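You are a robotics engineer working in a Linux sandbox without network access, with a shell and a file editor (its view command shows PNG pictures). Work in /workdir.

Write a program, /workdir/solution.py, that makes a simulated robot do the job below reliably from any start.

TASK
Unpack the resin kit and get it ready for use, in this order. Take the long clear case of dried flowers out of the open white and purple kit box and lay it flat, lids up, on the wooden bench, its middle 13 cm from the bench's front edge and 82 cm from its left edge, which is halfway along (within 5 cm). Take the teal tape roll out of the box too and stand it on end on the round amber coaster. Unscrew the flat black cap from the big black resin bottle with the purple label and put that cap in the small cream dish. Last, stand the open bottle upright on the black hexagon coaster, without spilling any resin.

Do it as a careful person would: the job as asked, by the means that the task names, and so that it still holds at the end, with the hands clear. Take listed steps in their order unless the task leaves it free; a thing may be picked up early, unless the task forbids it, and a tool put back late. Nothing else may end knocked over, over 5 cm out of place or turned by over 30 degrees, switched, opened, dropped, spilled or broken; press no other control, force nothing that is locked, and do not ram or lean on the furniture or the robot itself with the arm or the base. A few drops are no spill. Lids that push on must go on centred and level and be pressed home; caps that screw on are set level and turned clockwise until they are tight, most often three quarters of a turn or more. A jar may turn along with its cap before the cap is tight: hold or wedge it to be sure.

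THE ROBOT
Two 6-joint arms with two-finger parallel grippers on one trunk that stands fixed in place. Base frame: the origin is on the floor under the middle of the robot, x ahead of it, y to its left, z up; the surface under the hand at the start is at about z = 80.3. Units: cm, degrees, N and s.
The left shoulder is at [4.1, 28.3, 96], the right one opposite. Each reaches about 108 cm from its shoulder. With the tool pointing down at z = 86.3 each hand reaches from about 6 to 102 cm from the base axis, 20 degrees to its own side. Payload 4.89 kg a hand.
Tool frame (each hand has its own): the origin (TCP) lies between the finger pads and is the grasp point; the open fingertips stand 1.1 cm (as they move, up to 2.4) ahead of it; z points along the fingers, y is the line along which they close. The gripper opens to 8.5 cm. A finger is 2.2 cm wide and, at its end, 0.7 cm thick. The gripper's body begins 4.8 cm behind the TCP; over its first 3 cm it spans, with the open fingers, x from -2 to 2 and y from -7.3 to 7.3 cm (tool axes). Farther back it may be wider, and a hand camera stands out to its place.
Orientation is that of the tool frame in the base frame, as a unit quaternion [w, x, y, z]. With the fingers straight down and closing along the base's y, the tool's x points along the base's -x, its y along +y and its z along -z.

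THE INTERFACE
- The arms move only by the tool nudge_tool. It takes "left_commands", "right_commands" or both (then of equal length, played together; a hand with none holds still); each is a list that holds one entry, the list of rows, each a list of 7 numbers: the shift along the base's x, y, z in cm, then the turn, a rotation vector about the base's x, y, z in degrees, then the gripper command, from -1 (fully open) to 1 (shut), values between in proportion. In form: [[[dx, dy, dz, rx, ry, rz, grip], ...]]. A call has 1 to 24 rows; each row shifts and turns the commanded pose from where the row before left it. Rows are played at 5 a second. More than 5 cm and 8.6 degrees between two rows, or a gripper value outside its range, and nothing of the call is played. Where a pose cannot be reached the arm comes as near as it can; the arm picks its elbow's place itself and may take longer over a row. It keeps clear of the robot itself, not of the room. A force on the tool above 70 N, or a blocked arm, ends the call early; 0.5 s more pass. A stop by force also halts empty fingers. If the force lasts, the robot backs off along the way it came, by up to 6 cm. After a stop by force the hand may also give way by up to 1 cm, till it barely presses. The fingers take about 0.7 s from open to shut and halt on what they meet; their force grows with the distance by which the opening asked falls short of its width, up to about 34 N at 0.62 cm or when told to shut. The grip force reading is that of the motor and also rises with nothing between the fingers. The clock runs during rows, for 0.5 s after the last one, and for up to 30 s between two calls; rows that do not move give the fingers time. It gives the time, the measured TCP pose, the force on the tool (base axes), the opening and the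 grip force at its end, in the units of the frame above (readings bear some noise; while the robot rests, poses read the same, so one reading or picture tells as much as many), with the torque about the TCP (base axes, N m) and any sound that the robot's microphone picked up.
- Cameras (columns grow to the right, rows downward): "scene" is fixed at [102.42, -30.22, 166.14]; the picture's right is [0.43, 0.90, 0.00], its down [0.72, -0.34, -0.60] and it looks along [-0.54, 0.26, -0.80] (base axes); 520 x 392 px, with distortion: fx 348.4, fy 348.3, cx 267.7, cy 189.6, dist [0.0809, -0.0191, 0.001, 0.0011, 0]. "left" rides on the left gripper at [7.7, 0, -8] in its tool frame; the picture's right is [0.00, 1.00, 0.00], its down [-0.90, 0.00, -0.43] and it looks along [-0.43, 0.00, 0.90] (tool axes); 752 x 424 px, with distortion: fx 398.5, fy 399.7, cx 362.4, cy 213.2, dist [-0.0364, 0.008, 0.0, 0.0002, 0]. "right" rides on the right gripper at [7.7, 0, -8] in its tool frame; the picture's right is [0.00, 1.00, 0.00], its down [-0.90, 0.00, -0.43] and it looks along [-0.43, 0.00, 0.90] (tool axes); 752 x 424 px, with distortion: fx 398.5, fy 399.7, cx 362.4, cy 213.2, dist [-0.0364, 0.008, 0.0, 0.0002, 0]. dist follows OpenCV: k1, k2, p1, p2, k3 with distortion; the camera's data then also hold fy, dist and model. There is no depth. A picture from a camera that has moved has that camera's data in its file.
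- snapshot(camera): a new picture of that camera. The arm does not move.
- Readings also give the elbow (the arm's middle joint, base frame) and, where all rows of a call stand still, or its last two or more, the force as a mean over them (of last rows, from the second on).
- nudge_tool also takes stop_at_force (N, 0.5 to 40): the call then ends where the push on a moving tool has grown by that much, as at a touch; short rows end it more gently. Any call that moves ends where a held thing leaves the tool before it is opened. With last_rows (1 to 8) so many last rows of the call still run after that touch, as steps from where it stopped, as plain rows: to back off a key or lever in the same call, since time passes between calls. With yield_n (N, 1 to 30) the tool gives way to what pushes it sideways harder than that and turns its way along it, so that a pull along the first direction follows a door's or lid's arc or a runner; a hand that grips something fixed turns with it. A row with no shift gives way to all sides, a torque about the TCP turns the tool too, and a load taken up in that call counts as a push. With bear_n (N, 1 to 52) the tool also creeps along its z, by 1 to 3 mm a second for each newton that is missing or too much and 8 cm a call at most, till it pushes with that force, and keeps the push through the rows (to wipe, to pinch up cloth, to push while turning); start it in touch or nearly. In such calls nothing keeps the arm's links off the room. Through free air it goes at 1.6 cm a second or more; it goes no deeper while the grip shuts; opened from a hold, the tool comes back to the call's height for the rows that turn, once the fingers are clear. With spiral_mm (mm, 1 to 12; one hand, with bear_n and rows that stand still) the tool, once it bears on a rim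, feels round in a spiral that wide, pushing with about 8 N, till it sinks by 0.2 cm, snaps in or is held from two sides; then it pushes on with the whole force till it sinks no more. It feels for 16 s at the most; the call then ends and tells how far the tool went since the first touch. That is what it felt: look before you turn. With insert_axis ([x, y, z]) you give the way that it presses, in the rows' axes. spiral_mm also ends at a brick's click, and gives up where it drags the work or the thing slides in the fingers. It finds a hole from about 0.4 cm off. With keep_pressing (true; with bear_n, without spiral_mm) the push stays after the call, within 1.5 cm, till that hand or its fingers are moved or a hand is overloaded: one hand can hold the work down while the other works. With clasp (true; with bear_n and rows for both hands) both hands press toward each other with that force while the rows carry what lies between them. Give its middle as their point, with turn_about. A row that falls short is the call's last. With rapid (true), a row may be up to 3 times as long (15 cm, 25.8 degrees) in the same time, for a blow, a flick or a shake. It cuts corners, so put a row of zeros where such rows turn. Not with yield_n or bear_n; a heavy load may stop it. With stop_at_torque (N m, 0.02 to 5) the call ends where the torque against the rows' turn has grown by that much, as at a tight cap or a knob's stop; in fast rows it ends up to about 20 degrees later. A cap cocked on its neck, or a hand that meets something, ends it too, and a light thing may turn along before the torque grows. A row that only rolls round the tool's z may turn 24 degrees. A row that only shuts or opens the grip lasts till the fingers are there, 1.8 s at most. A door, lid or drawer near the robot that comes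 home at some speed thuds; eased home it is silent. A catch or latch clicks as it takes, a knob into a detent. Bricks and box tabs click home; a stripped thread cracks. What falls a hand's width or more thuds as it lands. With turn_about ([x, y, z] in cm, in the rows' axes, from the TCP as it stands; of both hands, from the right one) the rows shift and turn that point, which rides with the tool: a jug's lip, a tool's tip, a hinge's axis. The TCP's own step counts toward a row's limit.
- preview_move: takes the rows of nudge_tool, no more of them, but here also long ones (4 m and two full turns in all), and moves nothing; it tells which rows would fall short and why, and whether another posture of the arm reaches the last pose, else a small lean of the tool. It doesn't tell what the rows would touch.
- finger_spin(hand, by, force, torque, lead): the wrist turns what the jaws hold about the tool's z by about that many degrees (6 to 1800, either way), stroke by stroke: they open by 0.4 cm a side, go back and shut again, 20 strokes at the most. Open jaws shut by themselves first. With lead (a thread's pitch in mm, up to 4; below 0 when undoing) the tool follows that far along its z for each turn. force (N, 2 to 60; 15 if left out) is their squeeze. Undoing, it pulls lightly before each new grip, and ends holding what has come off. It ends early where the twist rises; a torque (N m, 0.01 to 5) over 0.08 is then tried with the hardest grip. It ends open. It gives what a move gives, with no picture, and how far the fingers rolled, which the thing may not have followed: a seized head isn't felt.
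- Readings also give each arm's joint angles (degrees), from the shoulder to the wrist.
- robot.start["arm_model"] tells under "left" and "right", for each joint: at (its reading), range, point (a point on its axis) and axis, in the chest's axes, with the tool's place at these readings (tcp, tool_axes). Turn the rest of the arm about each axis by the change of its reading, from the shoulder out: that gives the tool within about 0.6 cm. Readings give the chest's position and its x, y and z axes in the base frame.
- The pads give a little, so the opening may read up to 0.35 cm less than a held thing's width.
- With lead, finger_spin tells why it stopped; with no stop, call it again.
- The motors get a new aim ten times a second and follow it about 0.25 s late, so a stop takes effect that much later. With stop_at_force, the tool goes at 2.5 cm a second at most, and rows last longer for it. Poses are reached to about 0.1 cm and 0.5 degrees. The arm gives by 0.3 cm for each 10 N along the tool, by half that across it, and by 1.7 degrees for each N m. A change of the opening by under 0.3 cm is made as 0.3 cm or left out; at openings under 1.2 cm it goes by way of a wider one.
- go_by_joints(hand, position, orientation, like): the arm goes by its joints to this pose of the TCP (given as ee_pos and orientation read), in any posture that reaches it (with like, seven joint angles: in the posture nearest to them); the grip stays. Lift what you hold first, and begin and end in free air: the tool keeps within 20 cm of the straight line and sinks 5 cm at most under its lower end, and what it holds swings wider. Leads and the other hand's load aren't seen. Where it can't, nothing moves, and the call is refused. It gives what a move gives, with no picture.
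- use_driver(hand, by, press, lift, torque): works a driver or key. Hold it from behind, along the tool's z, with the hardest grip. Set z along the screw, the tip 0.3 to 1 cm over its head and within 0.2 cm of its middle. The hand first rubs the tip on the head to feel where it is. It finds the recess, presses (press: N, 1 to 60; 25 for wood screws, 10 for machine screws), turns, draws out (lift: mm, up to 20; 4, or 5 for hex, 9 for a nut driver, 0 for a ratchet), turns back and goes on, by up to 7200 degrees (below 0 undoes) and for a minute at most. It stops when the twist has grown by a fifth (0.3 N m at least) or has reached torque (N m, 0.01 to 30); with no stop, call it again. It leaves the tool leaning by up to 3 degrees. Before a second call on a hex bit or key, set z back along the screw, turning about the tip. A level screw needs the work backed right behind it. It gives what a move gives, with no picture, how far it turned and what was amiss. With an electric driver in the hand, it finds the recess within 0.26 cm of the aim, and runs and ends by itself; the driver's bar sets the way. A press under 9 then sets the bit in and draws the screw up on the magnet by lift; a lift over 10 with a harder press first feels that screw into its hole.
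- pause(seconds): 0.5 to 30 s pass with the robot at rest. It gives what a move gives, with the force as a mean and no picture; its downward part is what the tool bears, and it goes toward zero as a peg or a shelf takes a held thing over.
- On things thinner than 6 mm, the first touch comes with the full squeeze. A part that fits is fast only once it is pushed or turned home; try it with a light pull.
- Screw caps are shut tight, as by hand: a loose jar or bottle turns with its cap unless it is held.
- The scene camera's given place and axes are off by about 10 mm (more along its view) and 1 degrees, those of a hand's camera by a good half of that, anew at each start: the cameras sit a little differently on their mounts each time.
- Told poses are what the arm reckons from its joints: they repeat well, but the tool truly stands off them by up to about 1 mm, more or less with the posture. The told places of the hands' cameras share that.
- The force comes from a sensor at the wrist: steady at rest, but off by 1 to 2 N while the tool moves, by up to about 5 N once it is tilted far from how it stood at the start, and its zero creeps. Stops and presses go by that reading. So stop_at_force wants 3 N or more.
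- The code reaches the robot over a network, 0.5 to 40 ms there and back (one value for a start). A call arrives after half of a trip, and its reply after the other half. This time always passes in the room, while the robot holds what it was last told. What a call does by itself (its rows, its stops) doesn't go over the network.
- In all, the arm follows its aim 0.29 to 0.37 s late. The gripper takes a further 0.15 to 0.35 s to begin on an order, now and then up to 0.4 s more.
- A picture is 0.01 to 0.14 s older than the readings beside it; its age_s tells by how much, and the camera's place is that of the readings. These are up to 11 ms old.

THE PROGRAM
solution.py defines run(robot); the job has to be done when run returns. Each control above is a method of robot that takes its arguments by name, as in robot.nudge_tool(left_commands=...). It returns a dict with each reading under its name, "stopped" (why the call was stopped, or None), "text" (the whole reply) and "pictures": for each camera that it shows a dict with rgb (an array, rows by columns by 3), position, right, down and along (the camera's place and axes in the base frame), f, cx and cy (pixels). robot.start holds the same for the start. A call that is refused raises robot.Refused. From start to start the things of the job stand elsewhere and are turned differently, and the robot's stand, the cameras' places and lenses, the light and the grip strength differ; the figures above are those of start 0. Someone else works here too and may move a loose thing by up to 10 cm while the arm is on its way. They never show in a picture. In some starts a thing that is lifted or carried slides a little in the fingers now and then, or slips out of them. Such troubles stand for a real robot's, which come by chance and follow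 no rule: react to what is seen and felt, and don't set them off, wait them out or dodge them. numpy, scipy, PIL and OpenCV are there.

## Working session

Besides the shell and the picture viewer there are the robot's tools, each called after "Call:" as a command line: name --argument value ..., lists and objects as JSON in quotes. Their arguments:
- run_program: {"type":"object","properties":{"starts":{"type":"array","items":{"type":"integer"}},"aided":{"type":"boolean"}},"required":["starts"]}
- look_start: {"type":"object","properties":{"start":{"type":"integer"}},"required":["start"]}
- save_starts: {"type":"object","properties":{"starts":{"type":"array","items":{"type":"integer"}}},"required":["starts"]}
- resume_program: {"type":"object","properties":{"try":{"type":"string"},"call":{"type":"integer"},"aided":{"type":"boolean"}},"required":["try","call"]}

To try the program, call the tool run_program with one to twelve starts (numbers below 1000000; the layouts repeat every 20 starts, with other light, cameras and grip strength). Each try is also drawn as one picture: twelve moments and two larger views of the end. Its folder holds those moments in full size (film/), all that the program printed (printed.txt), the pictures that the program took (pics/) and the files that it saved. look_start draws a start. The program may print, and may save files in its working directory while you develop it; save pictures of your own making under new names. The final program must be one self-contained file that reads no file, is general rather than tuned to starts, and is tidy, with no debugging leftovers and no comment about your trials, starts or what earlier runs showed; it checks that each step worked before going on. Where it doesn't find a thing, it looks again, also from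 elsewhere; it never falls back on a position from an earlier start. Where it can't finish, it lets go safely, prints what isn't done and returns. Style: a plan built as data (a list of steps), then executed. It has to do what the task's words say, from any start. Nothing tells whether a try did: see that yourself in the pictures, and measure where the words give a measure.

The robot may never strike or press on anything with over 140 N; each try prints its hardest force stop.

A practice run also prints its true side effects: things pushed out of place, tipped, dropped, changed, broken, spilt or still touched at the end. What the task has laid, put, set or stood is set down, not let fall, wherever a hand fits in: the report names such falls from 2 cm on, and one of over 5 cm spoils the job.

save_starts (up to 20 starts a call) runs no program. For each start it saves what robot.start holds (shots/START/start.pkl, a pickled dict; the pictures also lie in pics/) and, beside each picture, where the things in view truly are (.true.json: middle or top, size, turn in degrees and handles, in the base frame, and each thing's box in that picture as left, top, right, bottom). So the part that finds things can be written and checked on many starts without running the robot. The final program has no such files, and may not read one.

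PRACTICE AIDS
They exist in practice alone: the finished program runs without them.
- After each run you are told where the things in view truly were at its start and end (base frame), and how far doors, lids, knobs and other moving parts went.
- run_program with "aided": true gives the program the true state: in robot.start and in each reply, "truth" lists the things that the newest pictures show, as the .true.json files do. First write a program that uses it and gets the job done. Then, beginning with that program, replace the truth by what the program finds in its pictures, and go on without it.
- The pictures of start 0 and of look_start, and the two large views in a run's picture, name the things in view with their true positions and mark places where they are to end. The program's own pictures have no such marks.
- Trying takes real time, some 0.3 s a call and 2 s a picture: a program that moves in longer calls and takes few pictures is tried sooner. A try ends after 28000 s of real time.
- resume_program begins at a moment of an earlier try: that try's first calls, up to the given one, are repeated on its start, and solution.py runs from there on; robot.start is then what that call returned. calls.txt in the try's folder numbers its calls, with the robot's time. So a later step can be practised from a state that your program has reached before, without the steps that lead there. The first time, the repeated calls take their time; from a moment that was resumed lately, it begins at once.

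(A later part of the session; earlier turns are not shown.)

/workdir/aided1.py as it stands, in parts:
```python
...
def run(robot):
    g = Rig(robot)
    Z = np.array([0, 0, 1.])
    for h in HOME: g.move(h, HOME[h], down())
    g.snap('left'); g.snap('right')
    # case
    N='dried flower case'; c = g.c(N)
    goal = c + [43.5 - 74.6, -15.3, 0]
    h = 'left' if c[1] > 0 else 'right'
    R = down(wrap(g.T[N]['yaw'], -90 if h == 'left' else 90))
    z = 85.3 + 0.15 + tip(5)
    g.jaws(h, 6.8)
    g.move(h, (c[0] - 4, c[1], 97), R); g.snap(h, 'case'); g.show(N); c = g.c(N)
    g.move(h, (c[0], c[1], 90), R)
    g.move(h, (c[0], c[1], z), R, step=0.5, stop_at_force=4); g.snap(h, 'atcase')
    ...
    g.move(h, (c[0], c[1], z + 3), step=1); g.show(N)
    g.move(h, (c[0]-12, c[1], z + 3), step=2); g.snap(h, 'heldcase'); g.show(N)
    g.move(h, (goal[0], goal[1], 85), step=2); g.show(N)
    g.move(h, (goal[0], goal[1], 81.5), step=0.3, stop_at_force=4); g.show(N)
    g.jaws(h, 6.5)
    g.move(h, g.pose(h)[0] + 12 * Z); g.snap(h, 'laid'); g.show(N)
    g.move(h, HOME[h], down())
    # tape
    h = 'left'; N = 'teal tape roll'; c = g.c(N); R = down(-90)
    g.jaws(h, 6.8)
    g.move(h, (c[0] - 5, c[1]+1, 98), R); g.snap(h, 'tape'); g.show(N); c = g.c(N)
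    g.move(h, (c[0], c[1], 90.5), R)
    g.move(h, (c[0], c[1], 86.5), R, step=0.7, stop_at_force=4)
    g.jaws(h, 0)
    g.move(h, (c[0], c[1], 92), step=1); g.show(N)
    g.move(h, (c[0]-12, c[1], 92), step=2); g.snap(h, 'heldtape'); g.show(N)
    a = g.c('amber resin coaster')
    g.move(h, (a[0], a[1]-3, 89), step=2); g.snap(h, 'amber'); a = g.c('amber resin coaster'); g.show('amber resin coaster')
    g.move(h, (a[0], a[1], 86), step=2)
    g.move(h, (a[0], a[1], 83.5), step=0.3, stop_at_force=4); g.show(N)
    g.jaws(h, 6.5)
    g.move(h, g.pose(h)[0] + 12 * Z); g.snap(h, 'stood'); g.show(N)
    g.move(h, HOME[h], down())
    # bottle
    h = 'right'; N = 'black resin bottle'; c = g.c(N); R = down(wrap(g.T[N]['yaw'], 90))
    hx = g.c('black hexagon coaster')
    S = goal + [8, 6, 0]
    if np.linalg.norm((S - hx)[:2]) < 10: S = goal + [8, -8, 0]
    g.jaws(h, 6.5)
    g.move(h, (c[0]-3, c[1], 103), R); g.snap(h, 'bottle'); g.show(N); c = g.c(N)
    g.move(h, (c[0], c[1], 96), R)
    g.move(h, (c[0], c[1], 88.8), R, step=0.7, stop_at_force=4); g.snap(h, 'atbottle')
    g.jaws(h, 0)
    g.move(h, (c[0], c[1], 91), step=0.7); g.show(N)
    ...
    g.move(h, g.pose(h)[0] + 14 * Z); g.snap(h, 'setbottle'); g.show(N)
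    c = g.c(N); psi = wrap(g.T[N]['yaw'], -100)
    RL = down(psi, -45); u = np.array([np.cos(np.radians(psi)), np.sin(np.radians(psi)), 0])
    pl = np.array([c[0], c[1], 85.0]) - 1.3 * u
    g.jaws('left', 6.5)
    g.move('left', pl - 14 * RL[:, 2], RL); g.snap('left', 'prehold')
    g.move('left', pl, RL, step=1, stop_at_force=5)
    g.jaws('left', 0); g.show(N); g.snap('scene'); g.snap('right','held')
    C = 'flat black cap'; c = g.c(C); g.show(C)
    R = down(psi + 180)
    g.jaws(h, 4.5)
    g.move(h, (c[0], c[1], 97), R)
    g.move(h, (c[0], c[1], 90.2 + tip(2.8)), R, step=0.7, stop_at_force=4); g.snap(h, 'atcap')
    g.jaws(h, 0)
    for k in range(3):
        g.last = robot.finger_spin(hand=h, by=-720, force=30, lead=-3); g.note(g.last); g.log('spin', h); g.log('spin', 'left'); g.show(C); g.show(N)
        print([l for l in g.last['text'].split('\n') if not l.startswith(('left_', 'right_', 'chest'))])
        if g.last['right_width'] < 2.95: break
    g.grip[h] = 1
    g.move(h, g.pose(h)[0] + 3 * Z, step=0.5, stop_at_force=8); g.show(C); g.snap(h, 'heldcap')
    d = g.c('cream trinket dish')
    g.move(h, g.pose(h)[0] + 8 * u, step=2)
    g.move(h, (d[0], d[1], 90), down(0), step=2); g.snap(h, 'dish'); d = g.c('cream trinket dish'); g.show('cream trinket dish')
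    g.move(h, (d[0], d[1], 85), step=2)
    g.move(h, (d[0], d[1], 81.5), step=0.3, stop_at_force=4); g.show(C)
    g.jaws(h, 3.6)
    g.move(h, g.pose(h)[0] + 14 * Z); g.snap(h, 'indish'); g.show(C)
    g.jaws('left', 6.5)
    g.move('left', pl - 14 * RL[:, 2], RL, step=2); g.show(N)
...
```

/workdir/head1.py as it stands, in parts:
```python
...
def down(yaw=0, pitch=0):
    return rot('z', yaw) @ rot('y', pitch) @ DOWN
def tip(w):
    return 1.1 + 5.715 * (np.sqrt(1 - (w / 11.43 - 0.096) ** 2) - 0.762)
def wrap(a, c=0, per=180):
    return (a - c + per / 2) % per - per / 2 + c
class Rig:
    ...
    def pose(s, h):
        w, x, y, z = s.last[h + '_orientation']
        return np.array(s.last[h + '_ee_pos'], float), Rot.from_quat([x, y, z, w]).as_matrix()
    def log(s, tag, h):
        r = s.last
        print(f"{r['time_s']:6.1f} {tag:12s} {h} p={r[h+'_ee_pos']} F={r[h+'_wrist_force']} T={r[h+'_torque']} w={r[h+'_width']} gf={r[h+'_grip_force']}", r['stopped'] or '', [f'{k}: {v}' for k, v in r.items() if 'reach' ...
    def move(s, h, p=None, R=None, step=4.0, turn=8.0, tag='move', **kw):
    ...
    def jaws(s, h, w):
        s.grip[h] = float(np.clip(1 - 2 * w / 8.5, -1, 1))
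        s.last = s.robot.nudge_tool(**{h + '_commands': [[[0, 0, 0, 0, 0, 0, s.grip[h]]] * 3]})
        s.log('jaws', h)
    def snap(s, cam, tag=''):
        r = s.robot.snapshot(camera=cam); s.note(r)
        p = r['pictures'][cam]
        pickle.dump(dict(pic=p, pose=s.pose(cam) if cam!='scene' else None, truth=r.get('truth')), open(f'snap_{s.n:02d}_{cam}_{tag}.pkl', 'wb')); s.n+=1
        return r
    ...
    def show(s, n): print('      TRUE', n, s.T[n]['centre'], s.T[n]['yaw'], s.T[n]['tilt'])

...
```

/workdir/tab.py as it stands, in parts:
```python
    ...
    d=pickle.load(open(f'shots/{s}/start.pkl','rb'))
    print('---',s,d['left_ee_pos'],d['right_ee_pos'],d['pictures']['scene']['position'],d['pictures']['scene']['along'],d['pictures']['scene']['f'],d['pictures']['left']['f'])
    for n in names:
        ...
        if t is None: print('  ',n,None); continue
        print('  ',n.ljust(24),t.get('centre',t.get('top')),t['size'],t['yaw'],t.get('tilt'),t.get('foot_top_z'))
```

View /workdir/view/a.png

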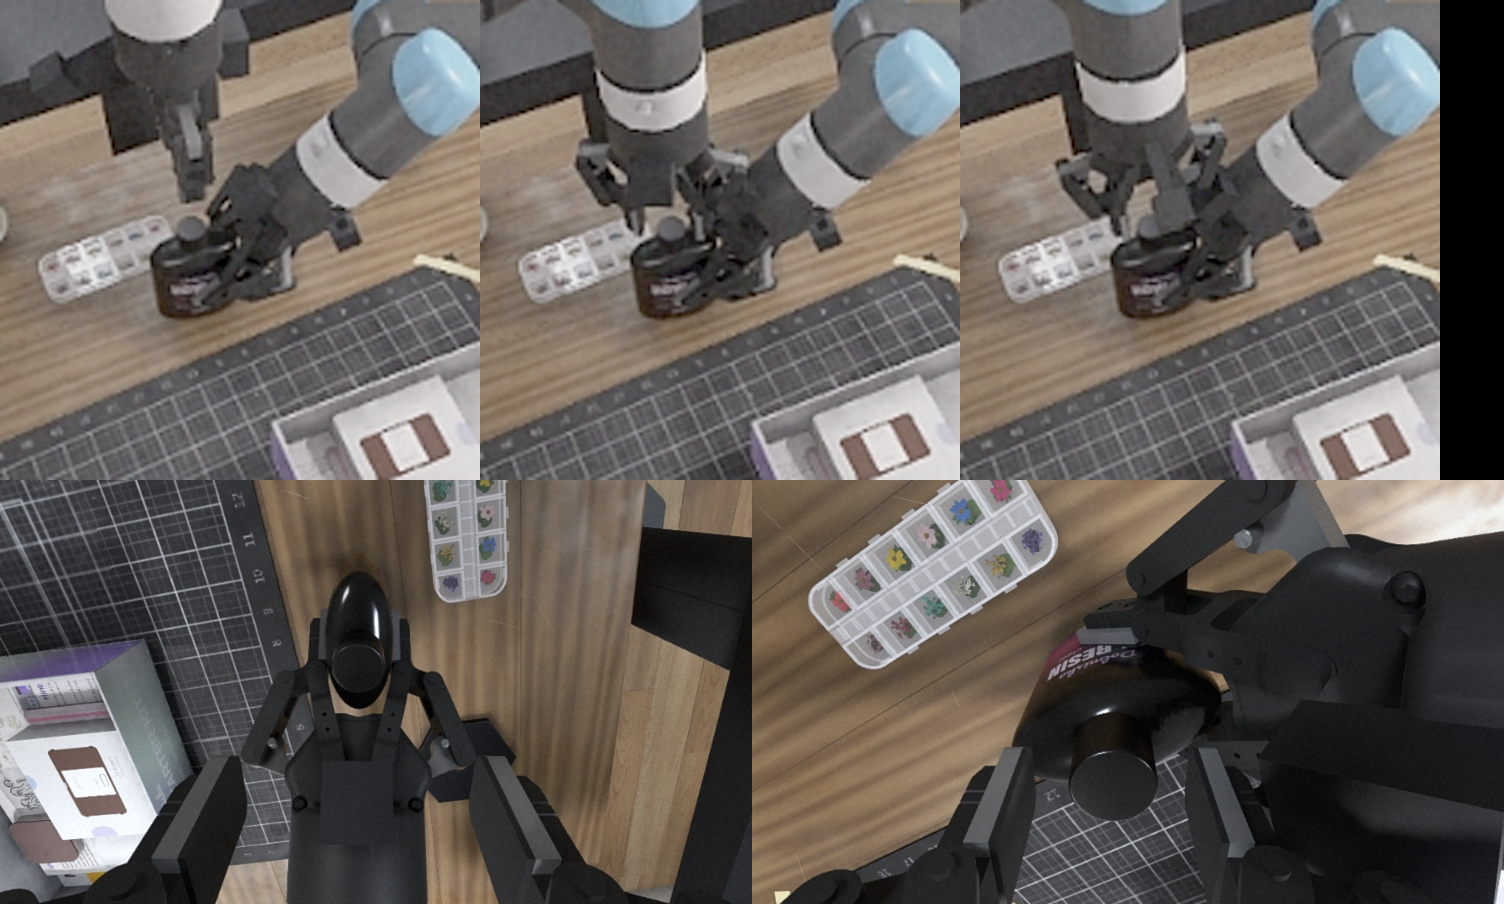

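```bash
cd /workdir
cat > aided2_body.py <<'E'
HOME = {'left': (45, 40, 112), 'right': (45, -45, 112)}
CAM = np.array([7.7, 0, -8]); ALONG = np.array([-0.43, 0, 0.903]); Z = np.array([0, 0, 1.])
def view(target, dist, yaw=0, lean=0):
    R = down(yaw, 25.5 - lean)
    return np.array(target, float) - dist * (R @ ALONG) - R @ CAM, R
MAIN = ['dried flower case','teal tape roll','amber resin coaster','black resin bottle','flat black cap','cream trinket dish','black hexagon coaster']
class R2(Rig):
    held = None
    def note(s, r):
        for t in r.get('truth', []):
            o = s.T.get(t['name']); n = t['name']
            if o and n in MAIN and n != s.held and not (n == 'flat black cap' and s.held == 'black resin bottle'):
                if np.linalg.norm(np.array(t['centre']) - o['centre']) > 0.8:
                    print('   ### MOVED', n, o['centre'], o['yaw'], '->', t['centre'], t['yaw'], t['tilt'], 'hands', r.get('left_ee_pos', s.last['left_ee_pos']), r.get('right_ee_pos', s.last['right_ee_pos']))
            s.T[n] = t
    def log(s, tag, h):
        r = s.last
        x = ''
        if s.held:
            p, R = s.pose(h); t = s.T[s.held]
            x = f"rel={(R.T @ (np.array(t['centre']) - p)).round(1).tolist()} yaw={t['yaw']} tilt={t['tilt']}"
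        st = (r['stopped'] or '').replace('the force on the tool changed by as much as was asked', 'TOUCH').replace("; the commanded pose now lies on the row's line, as far along as the tool got", '')
        extra = [f'{k}: {v}' for k, v in r.items() if not k.startswith(('left_', 'right_', 'chest', 'left joints', 'right joints')) and k not in ('text', 'stopped', 'time_s', 'truth', 'pictures')]
        print(f"{r['time_s']:6.1f} {tag:6s} {h[0]} p={r[h+'_ee_pos']} F={r[h+'_wrist_force']} Tz={r[h+'_torque'][2]} w={r[h+'_width']}", x, st, extra or '')
    def snap(s, cam, tag=''):
        r = s.robot.snapshot(camera=cam); s.note(r)
        p = r['pictures'][cam]
        pickle.dump(dict(pic=p, pose=s.pose(cam) if cam!='scene' else None, truth=list(s.T.values()), seen=[t['name'] for t in r.get('truth', [])], width=s.last.get(cam+'_width')), open(f'snap_{s.n:02d}_{cam}_{tag}.pkl', 'wb')); s.n+=1
        return r
class Lost(Exception): pass
def carry(g, h, p, R=None, **kw):
    r = g.move(h, p, R, **kw)
    if r[h + '_width'] < 1 or (r['stopped'] and 'changed by as much' not in r['stopped']):
        print('   ### SLIP', r['stopped'])
        g.last = g.robot.pause(seconds=1); g.note(g.last); g.show(g.held); g.held = None
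        g.jaws(h, 8.5); g.move(h, g.pose(h)[0] + 12 * Z); g.snap(h, 'lost')
        raise Lost
def do_case(g, goal):
    N='dried flower case'; c = g.c(N)
    h = 'left' if c[1] > 0 else 'right'
    g.jaws(h, 8.5)
    g.move(h, *view(c, 28, 0, 35)); g.snap(h, 'caseA'); c = g.c(N)
    R = down(wrap(g.T[N]['yaw'], -90 if h == 'left' else 90))
    g.move(h, (c[0] - 3, c[1], c[2] + 11), R); g.snap(h, 'caseB'); c = g.c(N)
    if g.T[N]['tilt'] > 15: print('   ### TILTED'); return
    R = down(wrap(g.T[N]['yaw'], -90 if h == 'left' else 90))
    z = g.T[N]['foot_top_z'][0] + 0.15 + tip(5.3)
    g.jaws(h, 7.2)
    g.move(h, (c[0], c[1], z + 2.5), R)
    g.move(h, (c[0], c[1], z), R, step=0.5, stop_at_force=4); g.snap(h, 'caseC')
    g.jaws(h, 0); g.held = N
    carry(g, h, (c[0], c[1], z + 3), step=1)
    if z > 84: carry(g, h, (c[0]-12, c[1], z + 3), step=1.5); carry(g, h, (c[0]-13, c[1], 85), step=1.5)
    carry(g, h, (goal[0], goal[1], 85), step=1.5); g.snap(h, 'caseHeld')
    carry(g, h, (goal[0], goal[1], 81.5), step=0.3, stop_at_force=4)
    g.jaws(h, 7); g.held = None
    g.move(h, g.pose(h)[0] + 14 * Z); g.snap(h, 'caseLaid')
    g.move(h, HOME[h], down())
def do_tape(g, goal):
    h = 'left'; N = 'teal tape roll'; c = g.c(N); R = down(-90)
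    g.jaws(h, 8.5)
    g.move(h, *view(c, 28, 0, 35)); g.snap(h, 'tapeA'); c = g.c(N)
    g.move(h, (c[0] - 4, c[1]+1, c[2] + 12), R); g.snap(h, 'tapeB'); c = g.c(N)
    if 15 < g.T[N]['tilt'] < 165: print('   ### TILTED'); return
    g.jaws(h, 7)
    g.move(h, (c[0], c[1], c[2] + 5.3), R)
    g.move(h, (c[0], c[1], c[2] + 1.2), R, step=0.7, stop_at_force=4); g.snap(h, 'tapeC')
    g.jaws(h, 0); g.held = N
    carry(g, h, (c[0], c[1], 91.5 if c[2] > 84 else 86), step=1)
    if c[2] > 84: carry(g, h, (c[0]-13, c[1], 91.5), step=1.5); carry(g, h, (c[0]-14, c[1], 86), step=1.5)
    a = g.c('amber resin coaster')
    carry(g, h, (a[0], a[1]-6, 86), step=1.5); g.snap(h, 'amberHeld'); a = g.c('amber resin coaster')
    carry(g, h, (a[0], a[1], 85.5), step=1.5); g.snap(h, 'amberOver'); a = g.c('amber resin coaster')
    carry(g, h, (a[0], a[1], 85.5), step=1.5)
    carry(g, h, (a[0], a[1], 83.5), step=0.3, stop_at_force=4)
    g.jaws(h, 7); g.held = None
    g.move(h, g.pose(h)[0] + 14 * Z); g.snap(h, 'tapeStood')
    g.move(h, HOME[h], down())
def pick_bottle(g, tag):
    h = 'right'; N = 'black resin bottle'; c = g.c(N)
    g.jaws(h, 8.5)
    g.move(h, g.pose(h)[0] * [1, 1, 0] + [0, 0, 104])
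    g.move(h, *view([c[0], c[1], 87], 32, wrap(g.T[N]['yaw'] + 90, 0), 35)); g.snap(h, tag + 'A'); c = g.c(N)
    R = down(wrap(g.T[N]['yaw'], 90))
    g.move(h, (c[0], c[1], 101), R); g.snap(h, tag + 'B'); c = g.c(N)
    if g.T[N]['tilt'] > 15: print('   ### TILTED'); return False
    R = down(wrap(g.T[N]['yaw'], 90))
    g.jaws(h, 7)
    g.move(h, (c[0], c[1], 96), R)
    g.move(h, (c[0], c[1], c[2] + 2.6), R, step=0.7, stop_at_force=4); g.snap(h, tag + 'C')
    g.jaws(h, 0); g.held = N
    carry(g, h, (c[0], c[1], 90.2), step=0.7)
    return True
def set_bottle(g, tag):
    h = 'right'
    carry(g, h, g.pose(h)[0] - 3 * Z, step=0.3, stop_at_force=4)
    g.jaws(h, 7); g.held = None
    g.move(h, g.pose(h)[0] + 13 * Z); g.snap(h, tag)
def do_bring(g, goal):
    hx = g.c('black hexagon coaster'); d = g.c('cream trinket dish'); a = g.c('amber resin coaster')
    for off in ([9, 6], [9, 0], [9, -8], [9, -14], [-8, 0]):
        S = goal + [*off, 0]
        if np.linalg.norm((S - hx)[:2]) > 10 and np.linalg.norm((S - d)[:2]) > 12 and np.linalg.norm((S + [0, 10, 0] - a)[:2]) > 11: break
    if not pick_bottle(g, 'bottle'): return
    carry(g, 'right', (S[0], S[1], 90.2), down(85), step=1.5)
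    set_bottle(g, 'bottleSet')
def do_cap(g, goal):
    h = 'right'; N = 'black resin bottle'; C = 'flat black cap'
    c = g.c(N); psi = wrap(g.T[N]['yaw'], -100)
    if g.T[N]['tilt'] > 15: return
    RL = down(psi, -50); u = np.array([np.cos(np.radians(psi)), np.sin(np.radians(psi)), 0])
    pl = np.array([c[0], c[1], 84.7]) - 1.6 * u
    g.jaws('left', 7)
    g.move('left', pl - 14 * RL[:, 2], RL); g.snap('left', 'prehold'); g.snap(h, 'prehold'); c = g.c(N); pl = np.array([c[0], c[1], 84.7]) - 1.6 * u
    g.move('left', pl - 7 * RL[:, 2], RL)
    g.move('left', pl, RL, step=1, stop_at_force=5)
    g.jaws('left', 0); g.snap(h, 'held'); g.show(N)
    c = g.c(C); g.show(C)
    y0 = psi + 180 - 55
    g.jaws(h, 4.4)
    g.move(h, (c[0], c[1], 96), down(y0))
    g.move(h, (c[0], c[1], c[2] - 0.9 + tip(2.8)), down(y0), step=0.7, stop_at_force=4); g.snap(h, 'atcap')
    free = False
    for k in range(8):
        g.jaws(h, 0)
        rows = [[0, 0, 0.3 / 36 * 1.0, 0, 0, 10, 1]] * 11
        g.last = g.robot.nudge_tool(right_commands=[rows + [[0, 0, 0, 0, 0, 0, 1]] * 2]); g.note(g.last); g.log('turn', h); g.show(C)
        if k >= 2:
            z0 = g.pose(h)[0]
            g.held = C
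            r = g.move(h, z0 + 0.8 * Z, step=0.15, stop_at_force=5, tag='pull')
            if not r['stopped']: free = True; break
            g.held = None
            g.move(h, z0)
        g.jaws(h, 4.0)
        g.last = g.robot.nudge_tool(right_commands=[[[0, 0, 0, 0, 0, -22, g.grip[h]]] * 5]); g.note(g.last); g.log('back', h)
    g.show(N)
    try:
        carry(g, h, g.pose(h)[0] + 2 * Z, step=0.5, stop_at_force=8); g.snap(h, 'capHeld')
        p = g.pose(h)[0] + 9 * u
        carry(g, h, p, down(psi + 180), step=1.5)
        d = g.c('cream trinket dish')
        carry(g, h, (d[0] + 5, d[1], 86.5), down(0), step=1.5); g.snap(h, 'dishHeld'); d = g.c('cream trinket dish')
        carry(g, h, (d[0], d[1], 85), step=1.5); g.snap(h, 'dishOver'); d = g.c('cream trinket dish')
        carry(g, h, (d[0], d[1], 85), step=1.5)
        carry(g, h, (d[0], d[1], 81.5), step=0.3, stop_at_force=4)
        g.jaws(h, 3.6); g.held = None
        g.move(h, g.pose(h)[0] + 14 * Z); g.snap(h, 'capIn'); g.show(C)
    except Lost: pass
    g.jaws('left', 7)
    g.move('left', pl - 14 * RL[:, 2], RL, step=2); g.show(N)
    g.move('left', HOME['left'], down())
def do_stand(g, goal):
    h = 'right'
    if not pick_bottle(g, 'open'): return
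    hx = g.c('black hexagon coaster')
    carry(g, h, (hx[0], hx[1], 89.8), step=1.2); g.snap(h, 'hexOver'); hx = g.c('black hexagon coaster')
    carry(g, h, (hx[0], hx[1], 89.8), step=1.2)
    set_bottle(g, 'done')
    g.move(h, HOME[h], down())
def run(robot):
    g = R2(robot)
    for h in HOME: g.move(h, HOME[h], down())
    for h, s in (('left', 1), ('right', -1)):
        g.move(h, *view((46, 36 * s, 80), 55, 0, 0)); g.snap(h, 'front1')
        if h == 'left':
            r = robot.preview_move(left_commands=[[[10, 0, 0, 0, 0, 0, -1], [80, 0, 0, 0, 0, 0, -1]]]); print({k: v for k, v in r.items() if k not in ('truth',)})
            r = robot.preview_move(left_commands=[[[5, 0, 0, 0, 0, 20, -1]]]); print({k: v for k, v in r.items() if k not in ('truth',)})
        g.move(h, *view((53, 28 * s, 80), 52, 0, 0)); g.snap(h, 'front2')
        g.move(h, *view((76, 20 * s - 5, 80), 52, 0, 25)); g.snap(h, 'back')
        t = (64, 18 * s - 8, 80)
        g.move(h, *view(t, 32, 70, 25)); g.snap(h, 'cal1')
        g.move(h, *view(t, 42, 0, 5)); g.snap(h, 'cal2')
        g.move(h, *view(t, 32, -70, 25)); g.snap(h, 'cal3')
        g.move(h, HOME[h], down())
    goal = g.c('dried flower case') + [43.5 - 74.6, -15.3, 0]
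    for f in (do_case, do_tape, do_bring, do_cap, do_stand):
        for k in range(3):
            print('==', f.__name__)
            try: f(g, goal); break
            except Lost: pass
E
cat head1.py aided2_body.py > solution.py
```

```text
(no output)
```

Call:
run_program --starts '[7,1]' --aided true

```text
start 7: the program ran to its end; ended at 241 s after 154 calls; force stops 0; side effects: none; picture: runs/005_start7/film.png
truly, at the start (base frame, cm): dried flower case middle [84.6, 5.3, 85.9], turned -90.0 degrees; craft bench top [53.5, -10.0, 80.0], turned -90.0 degrees; teal tape roll middle [87.0, 15.0, 85.2], turned -90.0 degrees; amber resin coaster middle [45.9, 38.2, 80.3], turned -36.0 degrees; black resin bottle middle [88.2, -22.0, 86.0], turned -105.0 degrees; cream trinket dish middle [50.4, -31.1, 81.0], turned -115.0 degrees; black hexagon coaster middle [51.5, 6.7, 80.3], turned -40.0 degrees; flat black cap middle [88.2, -22.0, 91.4], turned -105.0 degrees; key ring middle [77.1, -23.0, 81.0], turned 50.0 degrees; key ring middle [76.8, -22.6, 80.8], turned -20.0 degrees; key ring middle [76.4, -22.3, 80.5], turned -90.0 degrees; large zip bag middle [78.5, -27.7, 80.5]; deep paperweight mould middle [71.0, -45.5, 81.0], turned -90.0 degrees; pink blossom lid middle [83.1, 10.6, 86.5], turned to -0.0 degrees (shut 0.0, open 100.0); oblong bezel frame middle [79.5, -22.0, 81.3], turned 150.0 degrees; dried pink blossom middle [83.3, 10.5, 85.7], turned 132.0 degrees
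truly, at the end (base frame, cm): dried flower case middle [53.5, -10.0, 80.5], turned -90.0 degrees; craft bench top [53.5, -10.0, 80.0], turned -90.0 degrees; teal tape roll middle [45.9, 38.3, 83.1], turned -90.0 degrees; amber resin coaster middle [45.9, 38.2, 80.3], turned -36.0 degrees; black resin bottle middle [51.5, 6.7, 86.3], turned -95.0 degrees; cream trinket dish middle [50.4, -31.1, 81.0], turned -114.0 degrees; black hexagon coaster middle [51.5, 6.7, 80.3], turned -40.0 degrees; flat black cap middle [50.3, -31.2, 81.5], turned -156.0 degrees; deep paperweight mould middle [71.0, -45.5, 81.0], turned -90.0 degrees; bookmark mould middle [70.5, -56.0, 80.3], turned -86.0 degrees; red blossom lid middle [52.0, -15.3, 81.1], turned to -0.0 degrees (shut 0.0, open 100.0); pink sprig lid middle [55.0, -15.3, 81.1], turned to -0.0 degrees (shut 0.0, open 100.0); dried red blossom middle [52.2, -15.2, 80.3], turned 34.0 degrees; small powder brush middle [75.7, 38.5, 80.4], turned -85.0 degrees; dried pink sprig middle [54.9, -15.2, 80.3], turned 107.0 degrees; dried leaf middle [54.9, -15.2, 80.2], turned -47.0 degrees
truly, parts that move: pink blossom lid turns from 0 (shut) to 100 (open) degrees: -0 at the start, -0 to -0 on the way, -0 at the end; blue blossom lid turns from 0 (shut) to 100 (open) degrees: -0 at the start, -0 to -0 on the way, -0 at the end; white blossom lid turns from 0 (shut) to 100 (open) degrees: -0 at the start, -0 to -0 on the way, -0 at the end; yellow blossom lid turns from 0 (shut) to 100 (open) degrees: -0 at the start, -0 to -0 on the way, 0 at the end; purple sprig lid turns from 0 (shut) to 100 (open) degrees: -0 at the start, -0 to -0 on the way, -0 at the end; purple blossom lid turns from 0 (shut) to 100 (open) degrees: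 -0 at the start, -0 to -0 on the way, -0 at the end; red blossom lid turns from 0 (shut) to 100 (open) degrees: -0 at the start, -0 to -0 on the way, -0 at the end; yellow sprig lid turns from 0 (shut) to 100 (open) degrees: -0 at the start, -0 to -0 on the way, -0 at the end
31.07, 84.99] F=[0.5, -0.4, -0.3] Tz=0.0 w=2.75 rel=[0.0, -0.0, 1.6] yaw=-156.0 tilt=0  
 198.9 move   r p=[50.42, -31.1, 83.08] F=[0.6, -0.1, 1.5] Tz=0.01 w=2.75 rel=[0.1, -0.0, 1.6] yaw=-156.0 tilt=0 stopped in row 9 (right hand): TOUCH ["stopped in row 9 (right hand): the force on the tool changed by as much as was asked; the commanded pose now lies on the row's line, as far along as the tool got"]
 200.6 jaws   r p=[50.4, -31.1, 83.16] F=[0.1, -0.1, 2.2] Tz=-0.02 w=3.64 rel=[0.1, -0.0, 1.7] yaw=-156.0 tilt=0  
 202.1 move   r p=[50.4, -31.09, 97.05] F=[0.0, 0.7, -0.6] Tz=-0.02 w=3.67   
      TRUE flat black cap [50.3, -31.1, 81.5] -156.0 0
 204.1 jaws   l p=[62.52, -2.38, 84.73] F=[0.0, 0.8, -2.0] Tz=0.03 w=7.0   
 206.1 move   l p=[63.47, 8.22, 93.69] F=[-0.3, -0.1, -2.3] Tz=0.05 w=7.0   
      TRUE black resin bottle [62.3, -4.0, 85.7] -95.0 0
 209.6 move   l p=[44.98, 39.99, 112.03] F=[0.9, -0.5, -0.7] Tz=0.0 w=7.0   
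== do_stand
 211.7 jaws   r p=[50.42, -31.08, 97.07] F=[0.0, 0.0, -0.9] Tz=-0.01 w=8.51   
 212.8 move   r p=[50.4, -31.08, 103.95] F=[-0.1, 0.0, -0.7] Tz=-0.01 w=8.51   
 215.1 move   r p=[52.88, -3.17, 106.64] F=[-0.2, -0.8, -0.4] Tz=0.01 w=8.51   
 218.2 move   r p=[62.26, -4.0, 101.05] F=[-0.1, -0.3, -0.2] Tz=0.01 w=8.51   
 219.9 jaws   r p=[62.27, -4.0, 101.04] F=[0.1, -0.2, -0.3] Tz=0.01 w=7.04   
 221.0 move   r p=[62.26, -4.01, 96.0] F=[0.3, 0.1, -0.3] Tz=0.0 w=7.04   
 224.8 move   r p=[62.27, -4.02, 88.29] F=[0.3, 0.0, -0.1] Tz=0.01 w=7.04   
 227.2 jaws   r p=[62.27, -4.02, 88.3] F=[0.7, 0.3, -0.4] Tz=0.03 w=3.76   
 228.5 move   r p=[62.27, -4.03, 90.15] F=[-0.5, -0.3, -2.8] Tz=-0.01 w=3.76 rel=[0.1, -0.0, 2.5] yaw=-95.0 tilt=0  
 231.8 move   r p=[51.53, 6.84, 89.76] F=[0.8, -0.3, -2.7] Tz=0.0 w=3.76 rel=[0.1, 0.0, 2.6] yaw=-95.0 tilt=0  
 232.7 move   r p=[51.48, 6.69, 89.78] F=[0.1, -0.1, -2.5] Tz=-0.01 w=3.76 rel=[-0.0, -0.0, 2.6] yaw=-95.0 tilt=0  
 234.3 move   r p=[51.5, 6.68, 88.88] F=[0.5, 0.3, -2.1] Tz=0.0 w=3.76 rel=[-0.0, 0.0, 2.6] yaw=-95.0 tilt=0 stopped in row 6 (right hand): TOUCH ["stopped in row 6 (right hand): the force on the tool changed by as much as was asked; the commanded pose now lies on the row's line, as far along as the tool got"]
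 236.2 jaws   r p=[51.5, 6.68, 88.88] F=[0.3, 0.2, -0.2] Tz=0.01 w=7.0 rel=[-0.0, 0.0, 2.6] yaw=-95.0 tilt=0  
 237.7 move   r p=[51.5, 6.68, 101.88] F=[-0.2, 0.0, -0.8] Tz=-0.01 w=7.0   
 241.2 move   r p=[44.98, -44.94, 111.97] F=[0.3, 0.0, -0.4] Tz=-0.01 w=7.0

start 1: the program ran to its end; ended at 241 s after 154 calls; force stops 0; side effects: none; picture: runs/005_start1/film.png
truly, at the start (base frame, cm): dried flower case middle [79.6, -4.7, 85.9], turned -90.0 degrees; craft bench top [48.5, -20.0, 80.0], turned -90.0 degrees; teal tape roll middle [82.0, 5.0, 85.2], turned -90.0 degrees; amber resin coaster middle [52.2, 38.2, 80.3], turned -65.0 degrees; black resin bottle middle [83.2, -32.0, 86.0], turned -105.0 degrees; cream trinket dish middle [48.4, -69.7, 81.0], turned 119.0 degrees; black hexagon coaster middle [59.1, -15.3, 80.5], turned 91.0 degrees; flat black cap middle [83.2, -32.0, 91.4], turned -105.0 degrees; pink blossom lid middle [78.1, 0.6, 86.5], turned to -0.0 degrees (shut 0.0, open 100.0); dried pink blossom middle [78.3, 0.5, 85.7], turned 132.0 degrees; blue blossom lid middle [78.1, -1.5, 86.5], turned to -0.0 degrees (shut 0.0, open 100.0); dried blue blossom middle [78.1, -1.7, 85.7], turned -95.0 degrees; dried leaf middle [78.4, -1.3, 85.5], turned -65.0 degrees; white blossom lid middle [78.1, -3.7, 86.5], turned to -0.0 degrees (shut 0.0, open 100.0); purple sprig lid middle [81.1, 0.6, 86.5], turned to -0.0 degrees (shut 0.0, open 100.0); dried white blossom middle [78.1, -3.8, 85.7], turned 154.0 degrees
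truly, at the end (base frame, cm): dried flower case middle [48.6, -20.0, 80.5], turned -90.0 degrees; craft bench top [48.5, -20.0, 80.0], turned -90.0 degrees; teal tape roll middle [52.2, 38.1, 83.1], turned -90.0 degrees; amber resin coaster middle [52.2, 38.2, 80.3], turned -65.0 degrees; black resin bottle middle [59.0, -15.3, 86.5], turned -95.0 degrees; cream trinket dish middle [48.4, -69.8, 81.0], turned 118.0 degrees; black hexagon coaster middle [59.1, -15.3, 80.5], turned 91.0 degrees; red blossom lid middle [47.2, -25.3, 81.1], turned to -0.0 degrees (shut 0.0, open 100.0); pink sprig lid middle [50.1, -25.3, 81.1], turned to -0.0 degrees (shut 0.0, open 100.0); dried red blossom middle [47.3, -25.3, 80.3], turned 34.0 degrees; dried leaf middle [47.3, -25.3, 80.2], turned -42.0 degrees; dried pink sprig middle [49.9, -25.3, 80.3], turned 107.0 degrees; dried leaf middle [49.9, -25.3, 80.2], turned -47.0 degrees; purple blossom lid middle [47.1, -23.3, 81.1], turned to -0.0 degrees (shut 0.0, open 100.0); red sprig lid middle [50.2, -23.3, 81.1], turned to -0.0 degrees (shut 0.0, open 100.0); dried purple blossom middle [47.1, -23.4, 80.3], turned -88.0 degrees
truly, parts that move: pink blossom lid turns from 0 (shut) to 100 (open) degrees: -0 at the start, -0 to -0 on the way, -0 at the end; blue blossom lid turns from 0 (shut) to 100 (open) degrees: -0 at the start, -0 to -0 on the way, -0 at the end; white blossom lid turns from 0 (shut) to 100 (open) degrees: -0 at the start, -0 to -0 on the way, 0 at the end; purple sprig lid turns from 0 (shut) to 100 (open) degrees: -0 at the start, -0 to -0 on the way, -0 at the end; yellow sprig lid turns from 0 (shut) to 100 (open) degrees: -0 at the start, -0 to -0 on the way, -0 at the end; yellow blossom lid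 turns from 0 (shut) to 100 (open) degrees: -0 at the start, -0 to -0 on the way, 0 at the end; red blossom lid turns from 0 (shut) to 100 (open) degrees: -0 at the start, -0 to -0 on the way, -0 at the end; purple blossom lid turns from 0 (shut) to 100 (open) degrees: -0 at the start, -0 to -0 on the way, -0 at the end
0.01 w=2.76 rel=[0.1, -0.1, 1.4] yaw=-155.0 tilt=0  
 199.9 move   r p=[48.37, -69.73, 82.95] F=[-0.3, 0.1, 1.4] Tz=0.0 w=2.76 rel=[0.1, -0.1, 1.4] yaw=-155.0 tilt=0 stopped in row 10 (right hand): TOUCH ["stopped in row 10 (right hand): the force on the tool changed by as much as was asked; the commanded pose now lies on the row's line, as far along as the tool got"]
 201.5 jaws   r p=[48.39, -69.74, 83.03] F=[-0.7, -0.2, 3.2] Tz=-0.01 w=3.63 rel=[0.1, -0.1, 1.5] yaw=-155.0 tilt=0  
 203.0 move   r p=[48.38, -69.73, 96.91] F=[0.1, -0.1, -0.7] Tz=-0.02 w=3.63   
      TRUE flat black cap [48.3, -69.8, 81.5] -155.0 0
 204.7 jaws   l p=[57.71, -26.35, 84.8] F=[1.0, 1.8, -1.6] Tz=-0.12 w=7.01   
 206.7 move   l p=[58.67, -15.62, 93.65] F=[0.8, 1.6, -1.8] Tz=-0.11 w=7.01   
      TRUE black resin bottle [57.6, -28.0, 85.7] -95.0 0
 210.5 move   l p=[45.11, 40.05, 112.11] F=[0.5, -0.6, -0.1] Tz=-0.03 w=7.01   
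== do_stand
 212.5 jaws   r p=[48.38, -69.72, 96.94] F=[-0.2, 0.1, 0.2] Tz=-0.01 w=8.53   
 213.6 move   r p=[48.39, -69.69, 103.97] F=[-0.6, -0.1, -0.1] Tz=0.0 w=8.53   
 216.4 move   r p=[48.16, -27.17, 106.59] F=[0.1, -0.1, -0.5] Tz=0.01 w=8.53   
 219.6 move   r p=[57.69, -28.07, 100.97] F=[-0.6, -0.2, 0.2] Tz=-0.01 w=8.53   
 221.3 jaws   r p=[57.69, -28.06, 100.98] F=[-0.3, 0.0, 0.4] Tz=0.0 w=7.01   
 222.3 move   r p=[57.52, -28.07, 96.01] F=[-0.2, -0.2, 0.9] Tz=0.0 w=7.01   
 226.1 move   r p=[57.68, -27.92, 88.34] F=[0.0, 0.0, 0.7] Tz=0.01 w=7.01   
 228.1 jaws   r p=[57.67, -27.93, 88.35] F=[0.0, -0.2, 0.4] Tz=0.01 w=3.72   
 229.3 move   r p=[57.62, -27.93, 90.17] F=[-0.7, 0.1, -2.2] Tz=0.0 w=3.72 rel=[0.1, 0.0, 2.7] yaw=-95.0 tilt=0  
 232.2 move   r p=[59.04, -15.29, 89.87] F=[-0.1, -0.3, -2.0] Tz=0.0 w=3.72 rel=[0.0, -0.1, 2.7] yaw=-95.0 tilt=0  
 233.1 move   r p=[59.17, -15.34, 89.79] F=[-0.2, -0.4, -1.7] Tz=0.01 w=3.72 rel=[0.1, -0.0, 2.6] yaw=-95.0 tilt=0  
 234.5 move   r p=[59.16, -15.31, 89.2] F=[-0.1, -0.2, -1.6] Tz=0.01 w=3.72 rel=[-0.0, -0.0, 2.6] yaw=-95.0 tilt=0 stopped in row 4 (right hand): TOUCH ["stopped in row 4 (right hand): the force on the tool changed by as much as was asked; the commanded pose now lies on the row's line, as far along as the tool got"]
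 236.3 jaws   r p=[59.16, -15.31, 89.22] F=[-0.4, -0.2, 0.5] Tz=0.02 w=7.01 rel=[-0.0, -0.0, 2.6] yaw=-95.0 tilt=0  
 237.7 move   r p=[59.09, -15.38, 102.21] F=[-0.2, -0.2, 0.2] Tz=0.0 w=7.01   
 240.6 move   r p=[44.97, -44.95, 112.0] F=[0.2, 0.2, 0.3] Tz=0.01 w=7.01
```

```bash
cd /workdir; grep -n "stopped\|text\|reach" runs/005_start7/printed.txt | head -3 | cut -c1-900; sed -n '/== do_cap/,/== do_stand/p' runs/005_start7/printed.txt | sed 's/\["stopped.*//' | cut -c1-170 | sed -n '5,38p'; grep -h "reach" runs/005_start*/printed.txt | cut -c1-220 | grep -v "^{"
```

```text
4:{'stopped': None, 'text': 'left hand would fall short: row 2 (row 2: joint 3 at its end (1 is at the shoulder); short by 73.0 cm and 0.0 degrees; no clear posture reaches the last pose from here)', 'left hand would fall short': 'row 2 (row 2: joint 3 at its end (1 is at the shoulder); short by 73.0 cm and 0.0 degrees; no clear posture reaches the last pose from here)', 'pictures': {}}
5:{'stopped': None, 'text': 'every row is in reach', 'every row is in reach': '', 'pictures': {}}
31:  60.2 move   l p=[53.53, -9.97, 82.21] F=[0.7, 0.0, 1.2] Tz=0.01 w=5.33 rel=[-0.0, -0.0, 1.7] yaw=-90.0 tilt=0 stopped in row 12 (left hand): TOUCH ["stopped in row 12 (left hand): the force on the tool changed by as much as was asked; the commanded pose now lies on the row's line, as far along as the tool got"]
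 144.3 move   l p=[62.53, -2.39, 84.72] F=[-1.0, 0.9, -1.9] Tz=0.13 w=7.0   
 146.2 jaws   l p=[62.52, -2.39, 84.72] F=[-1.0, 0.6, -1.5] Tz=0.1 w=3.73   
      TRUE black resin bottle [62.4, -4.0, 85.7] -95.0 0
      TRUE flat black cap [62.4, -4.0, 91.1] -95.0 0
 147.9 jaws   r p=[62.38, -3.93, 101.26] F=[0.1, -0.3, -0.8] Tz=-0.01 w=4.39   
 150.0 move   r p=[62.39, -4.02, 96.02] F=[0.1, -0.1, 0.2] Tz=0.0 w=4.39   
 152.1 move   r p=[62.41, -4.02, 92.65] F=[0.0, 0.0, 0.1] Tz=0.0 w=4.39   
 153.9 jaws   r p=[62.4, -4.01, 92.65] F=[-0.4, 0.7, 0.5] Tz=0.0 w=2.81   
 157.3 turn   r p=[62.35, -3.96, 92.76] F=[0.2, 0.0, -0.2] Tz=-0.01 w=2.81   
      TRUE flat black cap [62.4, -4.0, 91.2] 14.0 0
 158.9 jaws   r p=[62.39, -4.06, 92.75] F=[0.6, -0.6, -0.2] Tz=0.0 w=4.0   
 160.7 back   r p=[62.37, -4.01, 92.76] F=[0.7, -0.1, -1.1] Tz=0.0 w=4.0   
 162.3 jaws   r p=[62.37, -4.0, 92.78] F=[0.0, 0.4, -0.9] Tz=0.0 w=2.81   
 165.6 turn   r p=[62.34, -3.98, 92.86] F=[0.0, -0.1, 0.0] Tz=-0.02 w=2.81   
      TRUE flat black cap [62.4, -4.0, 91.3] 124.0 0
 167.3 jaws   r p=[62.34, -3.98, 92.86] F=[0.1, -0.2, -0.2] Tz=-0.01 w=4.0   
 169.0 back   r p=[62.35, -3.98, 92.87] F=[0.0, -0.4, -0.4] Tz=0.0 w=4.0   
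 170.7 jaws   r p=[62.35, -3.98, 92.88] F=[0.0, -0.4, -0.5] Tz=0.0 w=2.81   
 174.0 turn   r p=[62.36, -3.98, 92.98] F=[0.0, 0.1, -0.6] Tz=-0.02 w=2.81   
      TRUE flat black cap [62.4, -4.0, 91.4] -126.0 0
 175.5 pull   r p=[62.35, -4.0, 93.04] F=[0.4, 0.2, -2.0] Tz=-0.01 w=2.81 rel=[0.0, -0.0, 1.5] yaw=-126.0 tilt=0 stopped in row 5 (right hand): TOUCH 
 176.4 move   r p=[62.36, -4.01, 93.01] F=[0.2, -0.1, -0.6] Tz=-0.02 w=2.81   
 178.1 jaws   r p=[62.36, -4.01, 93.01] F=[0.0, 0.5, -0.2] Tz=0.0 w=4.0   
 179.8 back   r p=[62.39, -4.01, 93.01] F=[-0.1, 0.0, -0.9] Tz=0.0 w=4.0   
 181.7 jaws   r p=[62.4, -4.01, 93.02] F=[0.2, -0.1, -0.5] Tz=0.0 w=2.75   
 184.9 turn   r p=[62.37, -3.98, 93.11] F=[-0.5, 0.0, -0.5] Tz=0.0 w=2.75   
      TRUE flat black cap [62.4, -4.0, 91.5] -16.0 0
 186.8 pull   r p=[62.36, -3.95, 93.84] F=[-0.9, -0.4, -1.6] Tz=-0.01 w=2.75 rel=[0.1, 0.0, 1.6] yaw=-16.0 tilt=0  
      TRUE black resin bottle [62.4, -4.0, 85.7] -95.0 0
 188.3 move   r p=[62.39, -3.95, 95.87] F=[0.3, 0.0, -0.7] Tz=-0.01 w=2.75 rel=[0.0, 0.0, 1.6] yaw=-16.0 tilt=0  
 190.4 move   r p=[61.61, -12.91, 95.89] F=[0.5, -0.3, -0.5] Tz=-0.01 w=2.75 rel=[0.1, 0.0, 1.6] yaw=-71.0 tilt=0  
 194.1 move   r p=[55.44, -31.13, 86.44] F=[0.6, -0.2, -0.2] Tz=0.0 w=2.75 rel=[0.0, 0.0, 1.6] yaw=-156.0 tilt=0  
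 195.6 move   r p=[50.44, -31.07, 84.98] F=[0.4, -0.2, -0.7] Tz=0.0 w=2.75 rel=[0.0, -0.0, 1.6] yaw=-156.0 tilt=0  
 196.6 move   r p=[50.45, -31.07, 84.99] F=[0.5, -0.4, -0.3] Tz=0.0 w=2.75 rel=[0.0, -0.0, 1.6] yaw=-156.0 tilt=0  
```

```bash
cd /workdir
cat > logfix.py <<'E'
import builtins
_LOG = []
def print(*a):
    s = ' '.join(map(str, a))
    with open('log.txt', 'a') as f: f.write(s + '\n')
    if '###' in s: builtins.print(s[:260])
E
cat logfix.py head1.py aided2_body.py > solution.py
```

```text
(no output)
```

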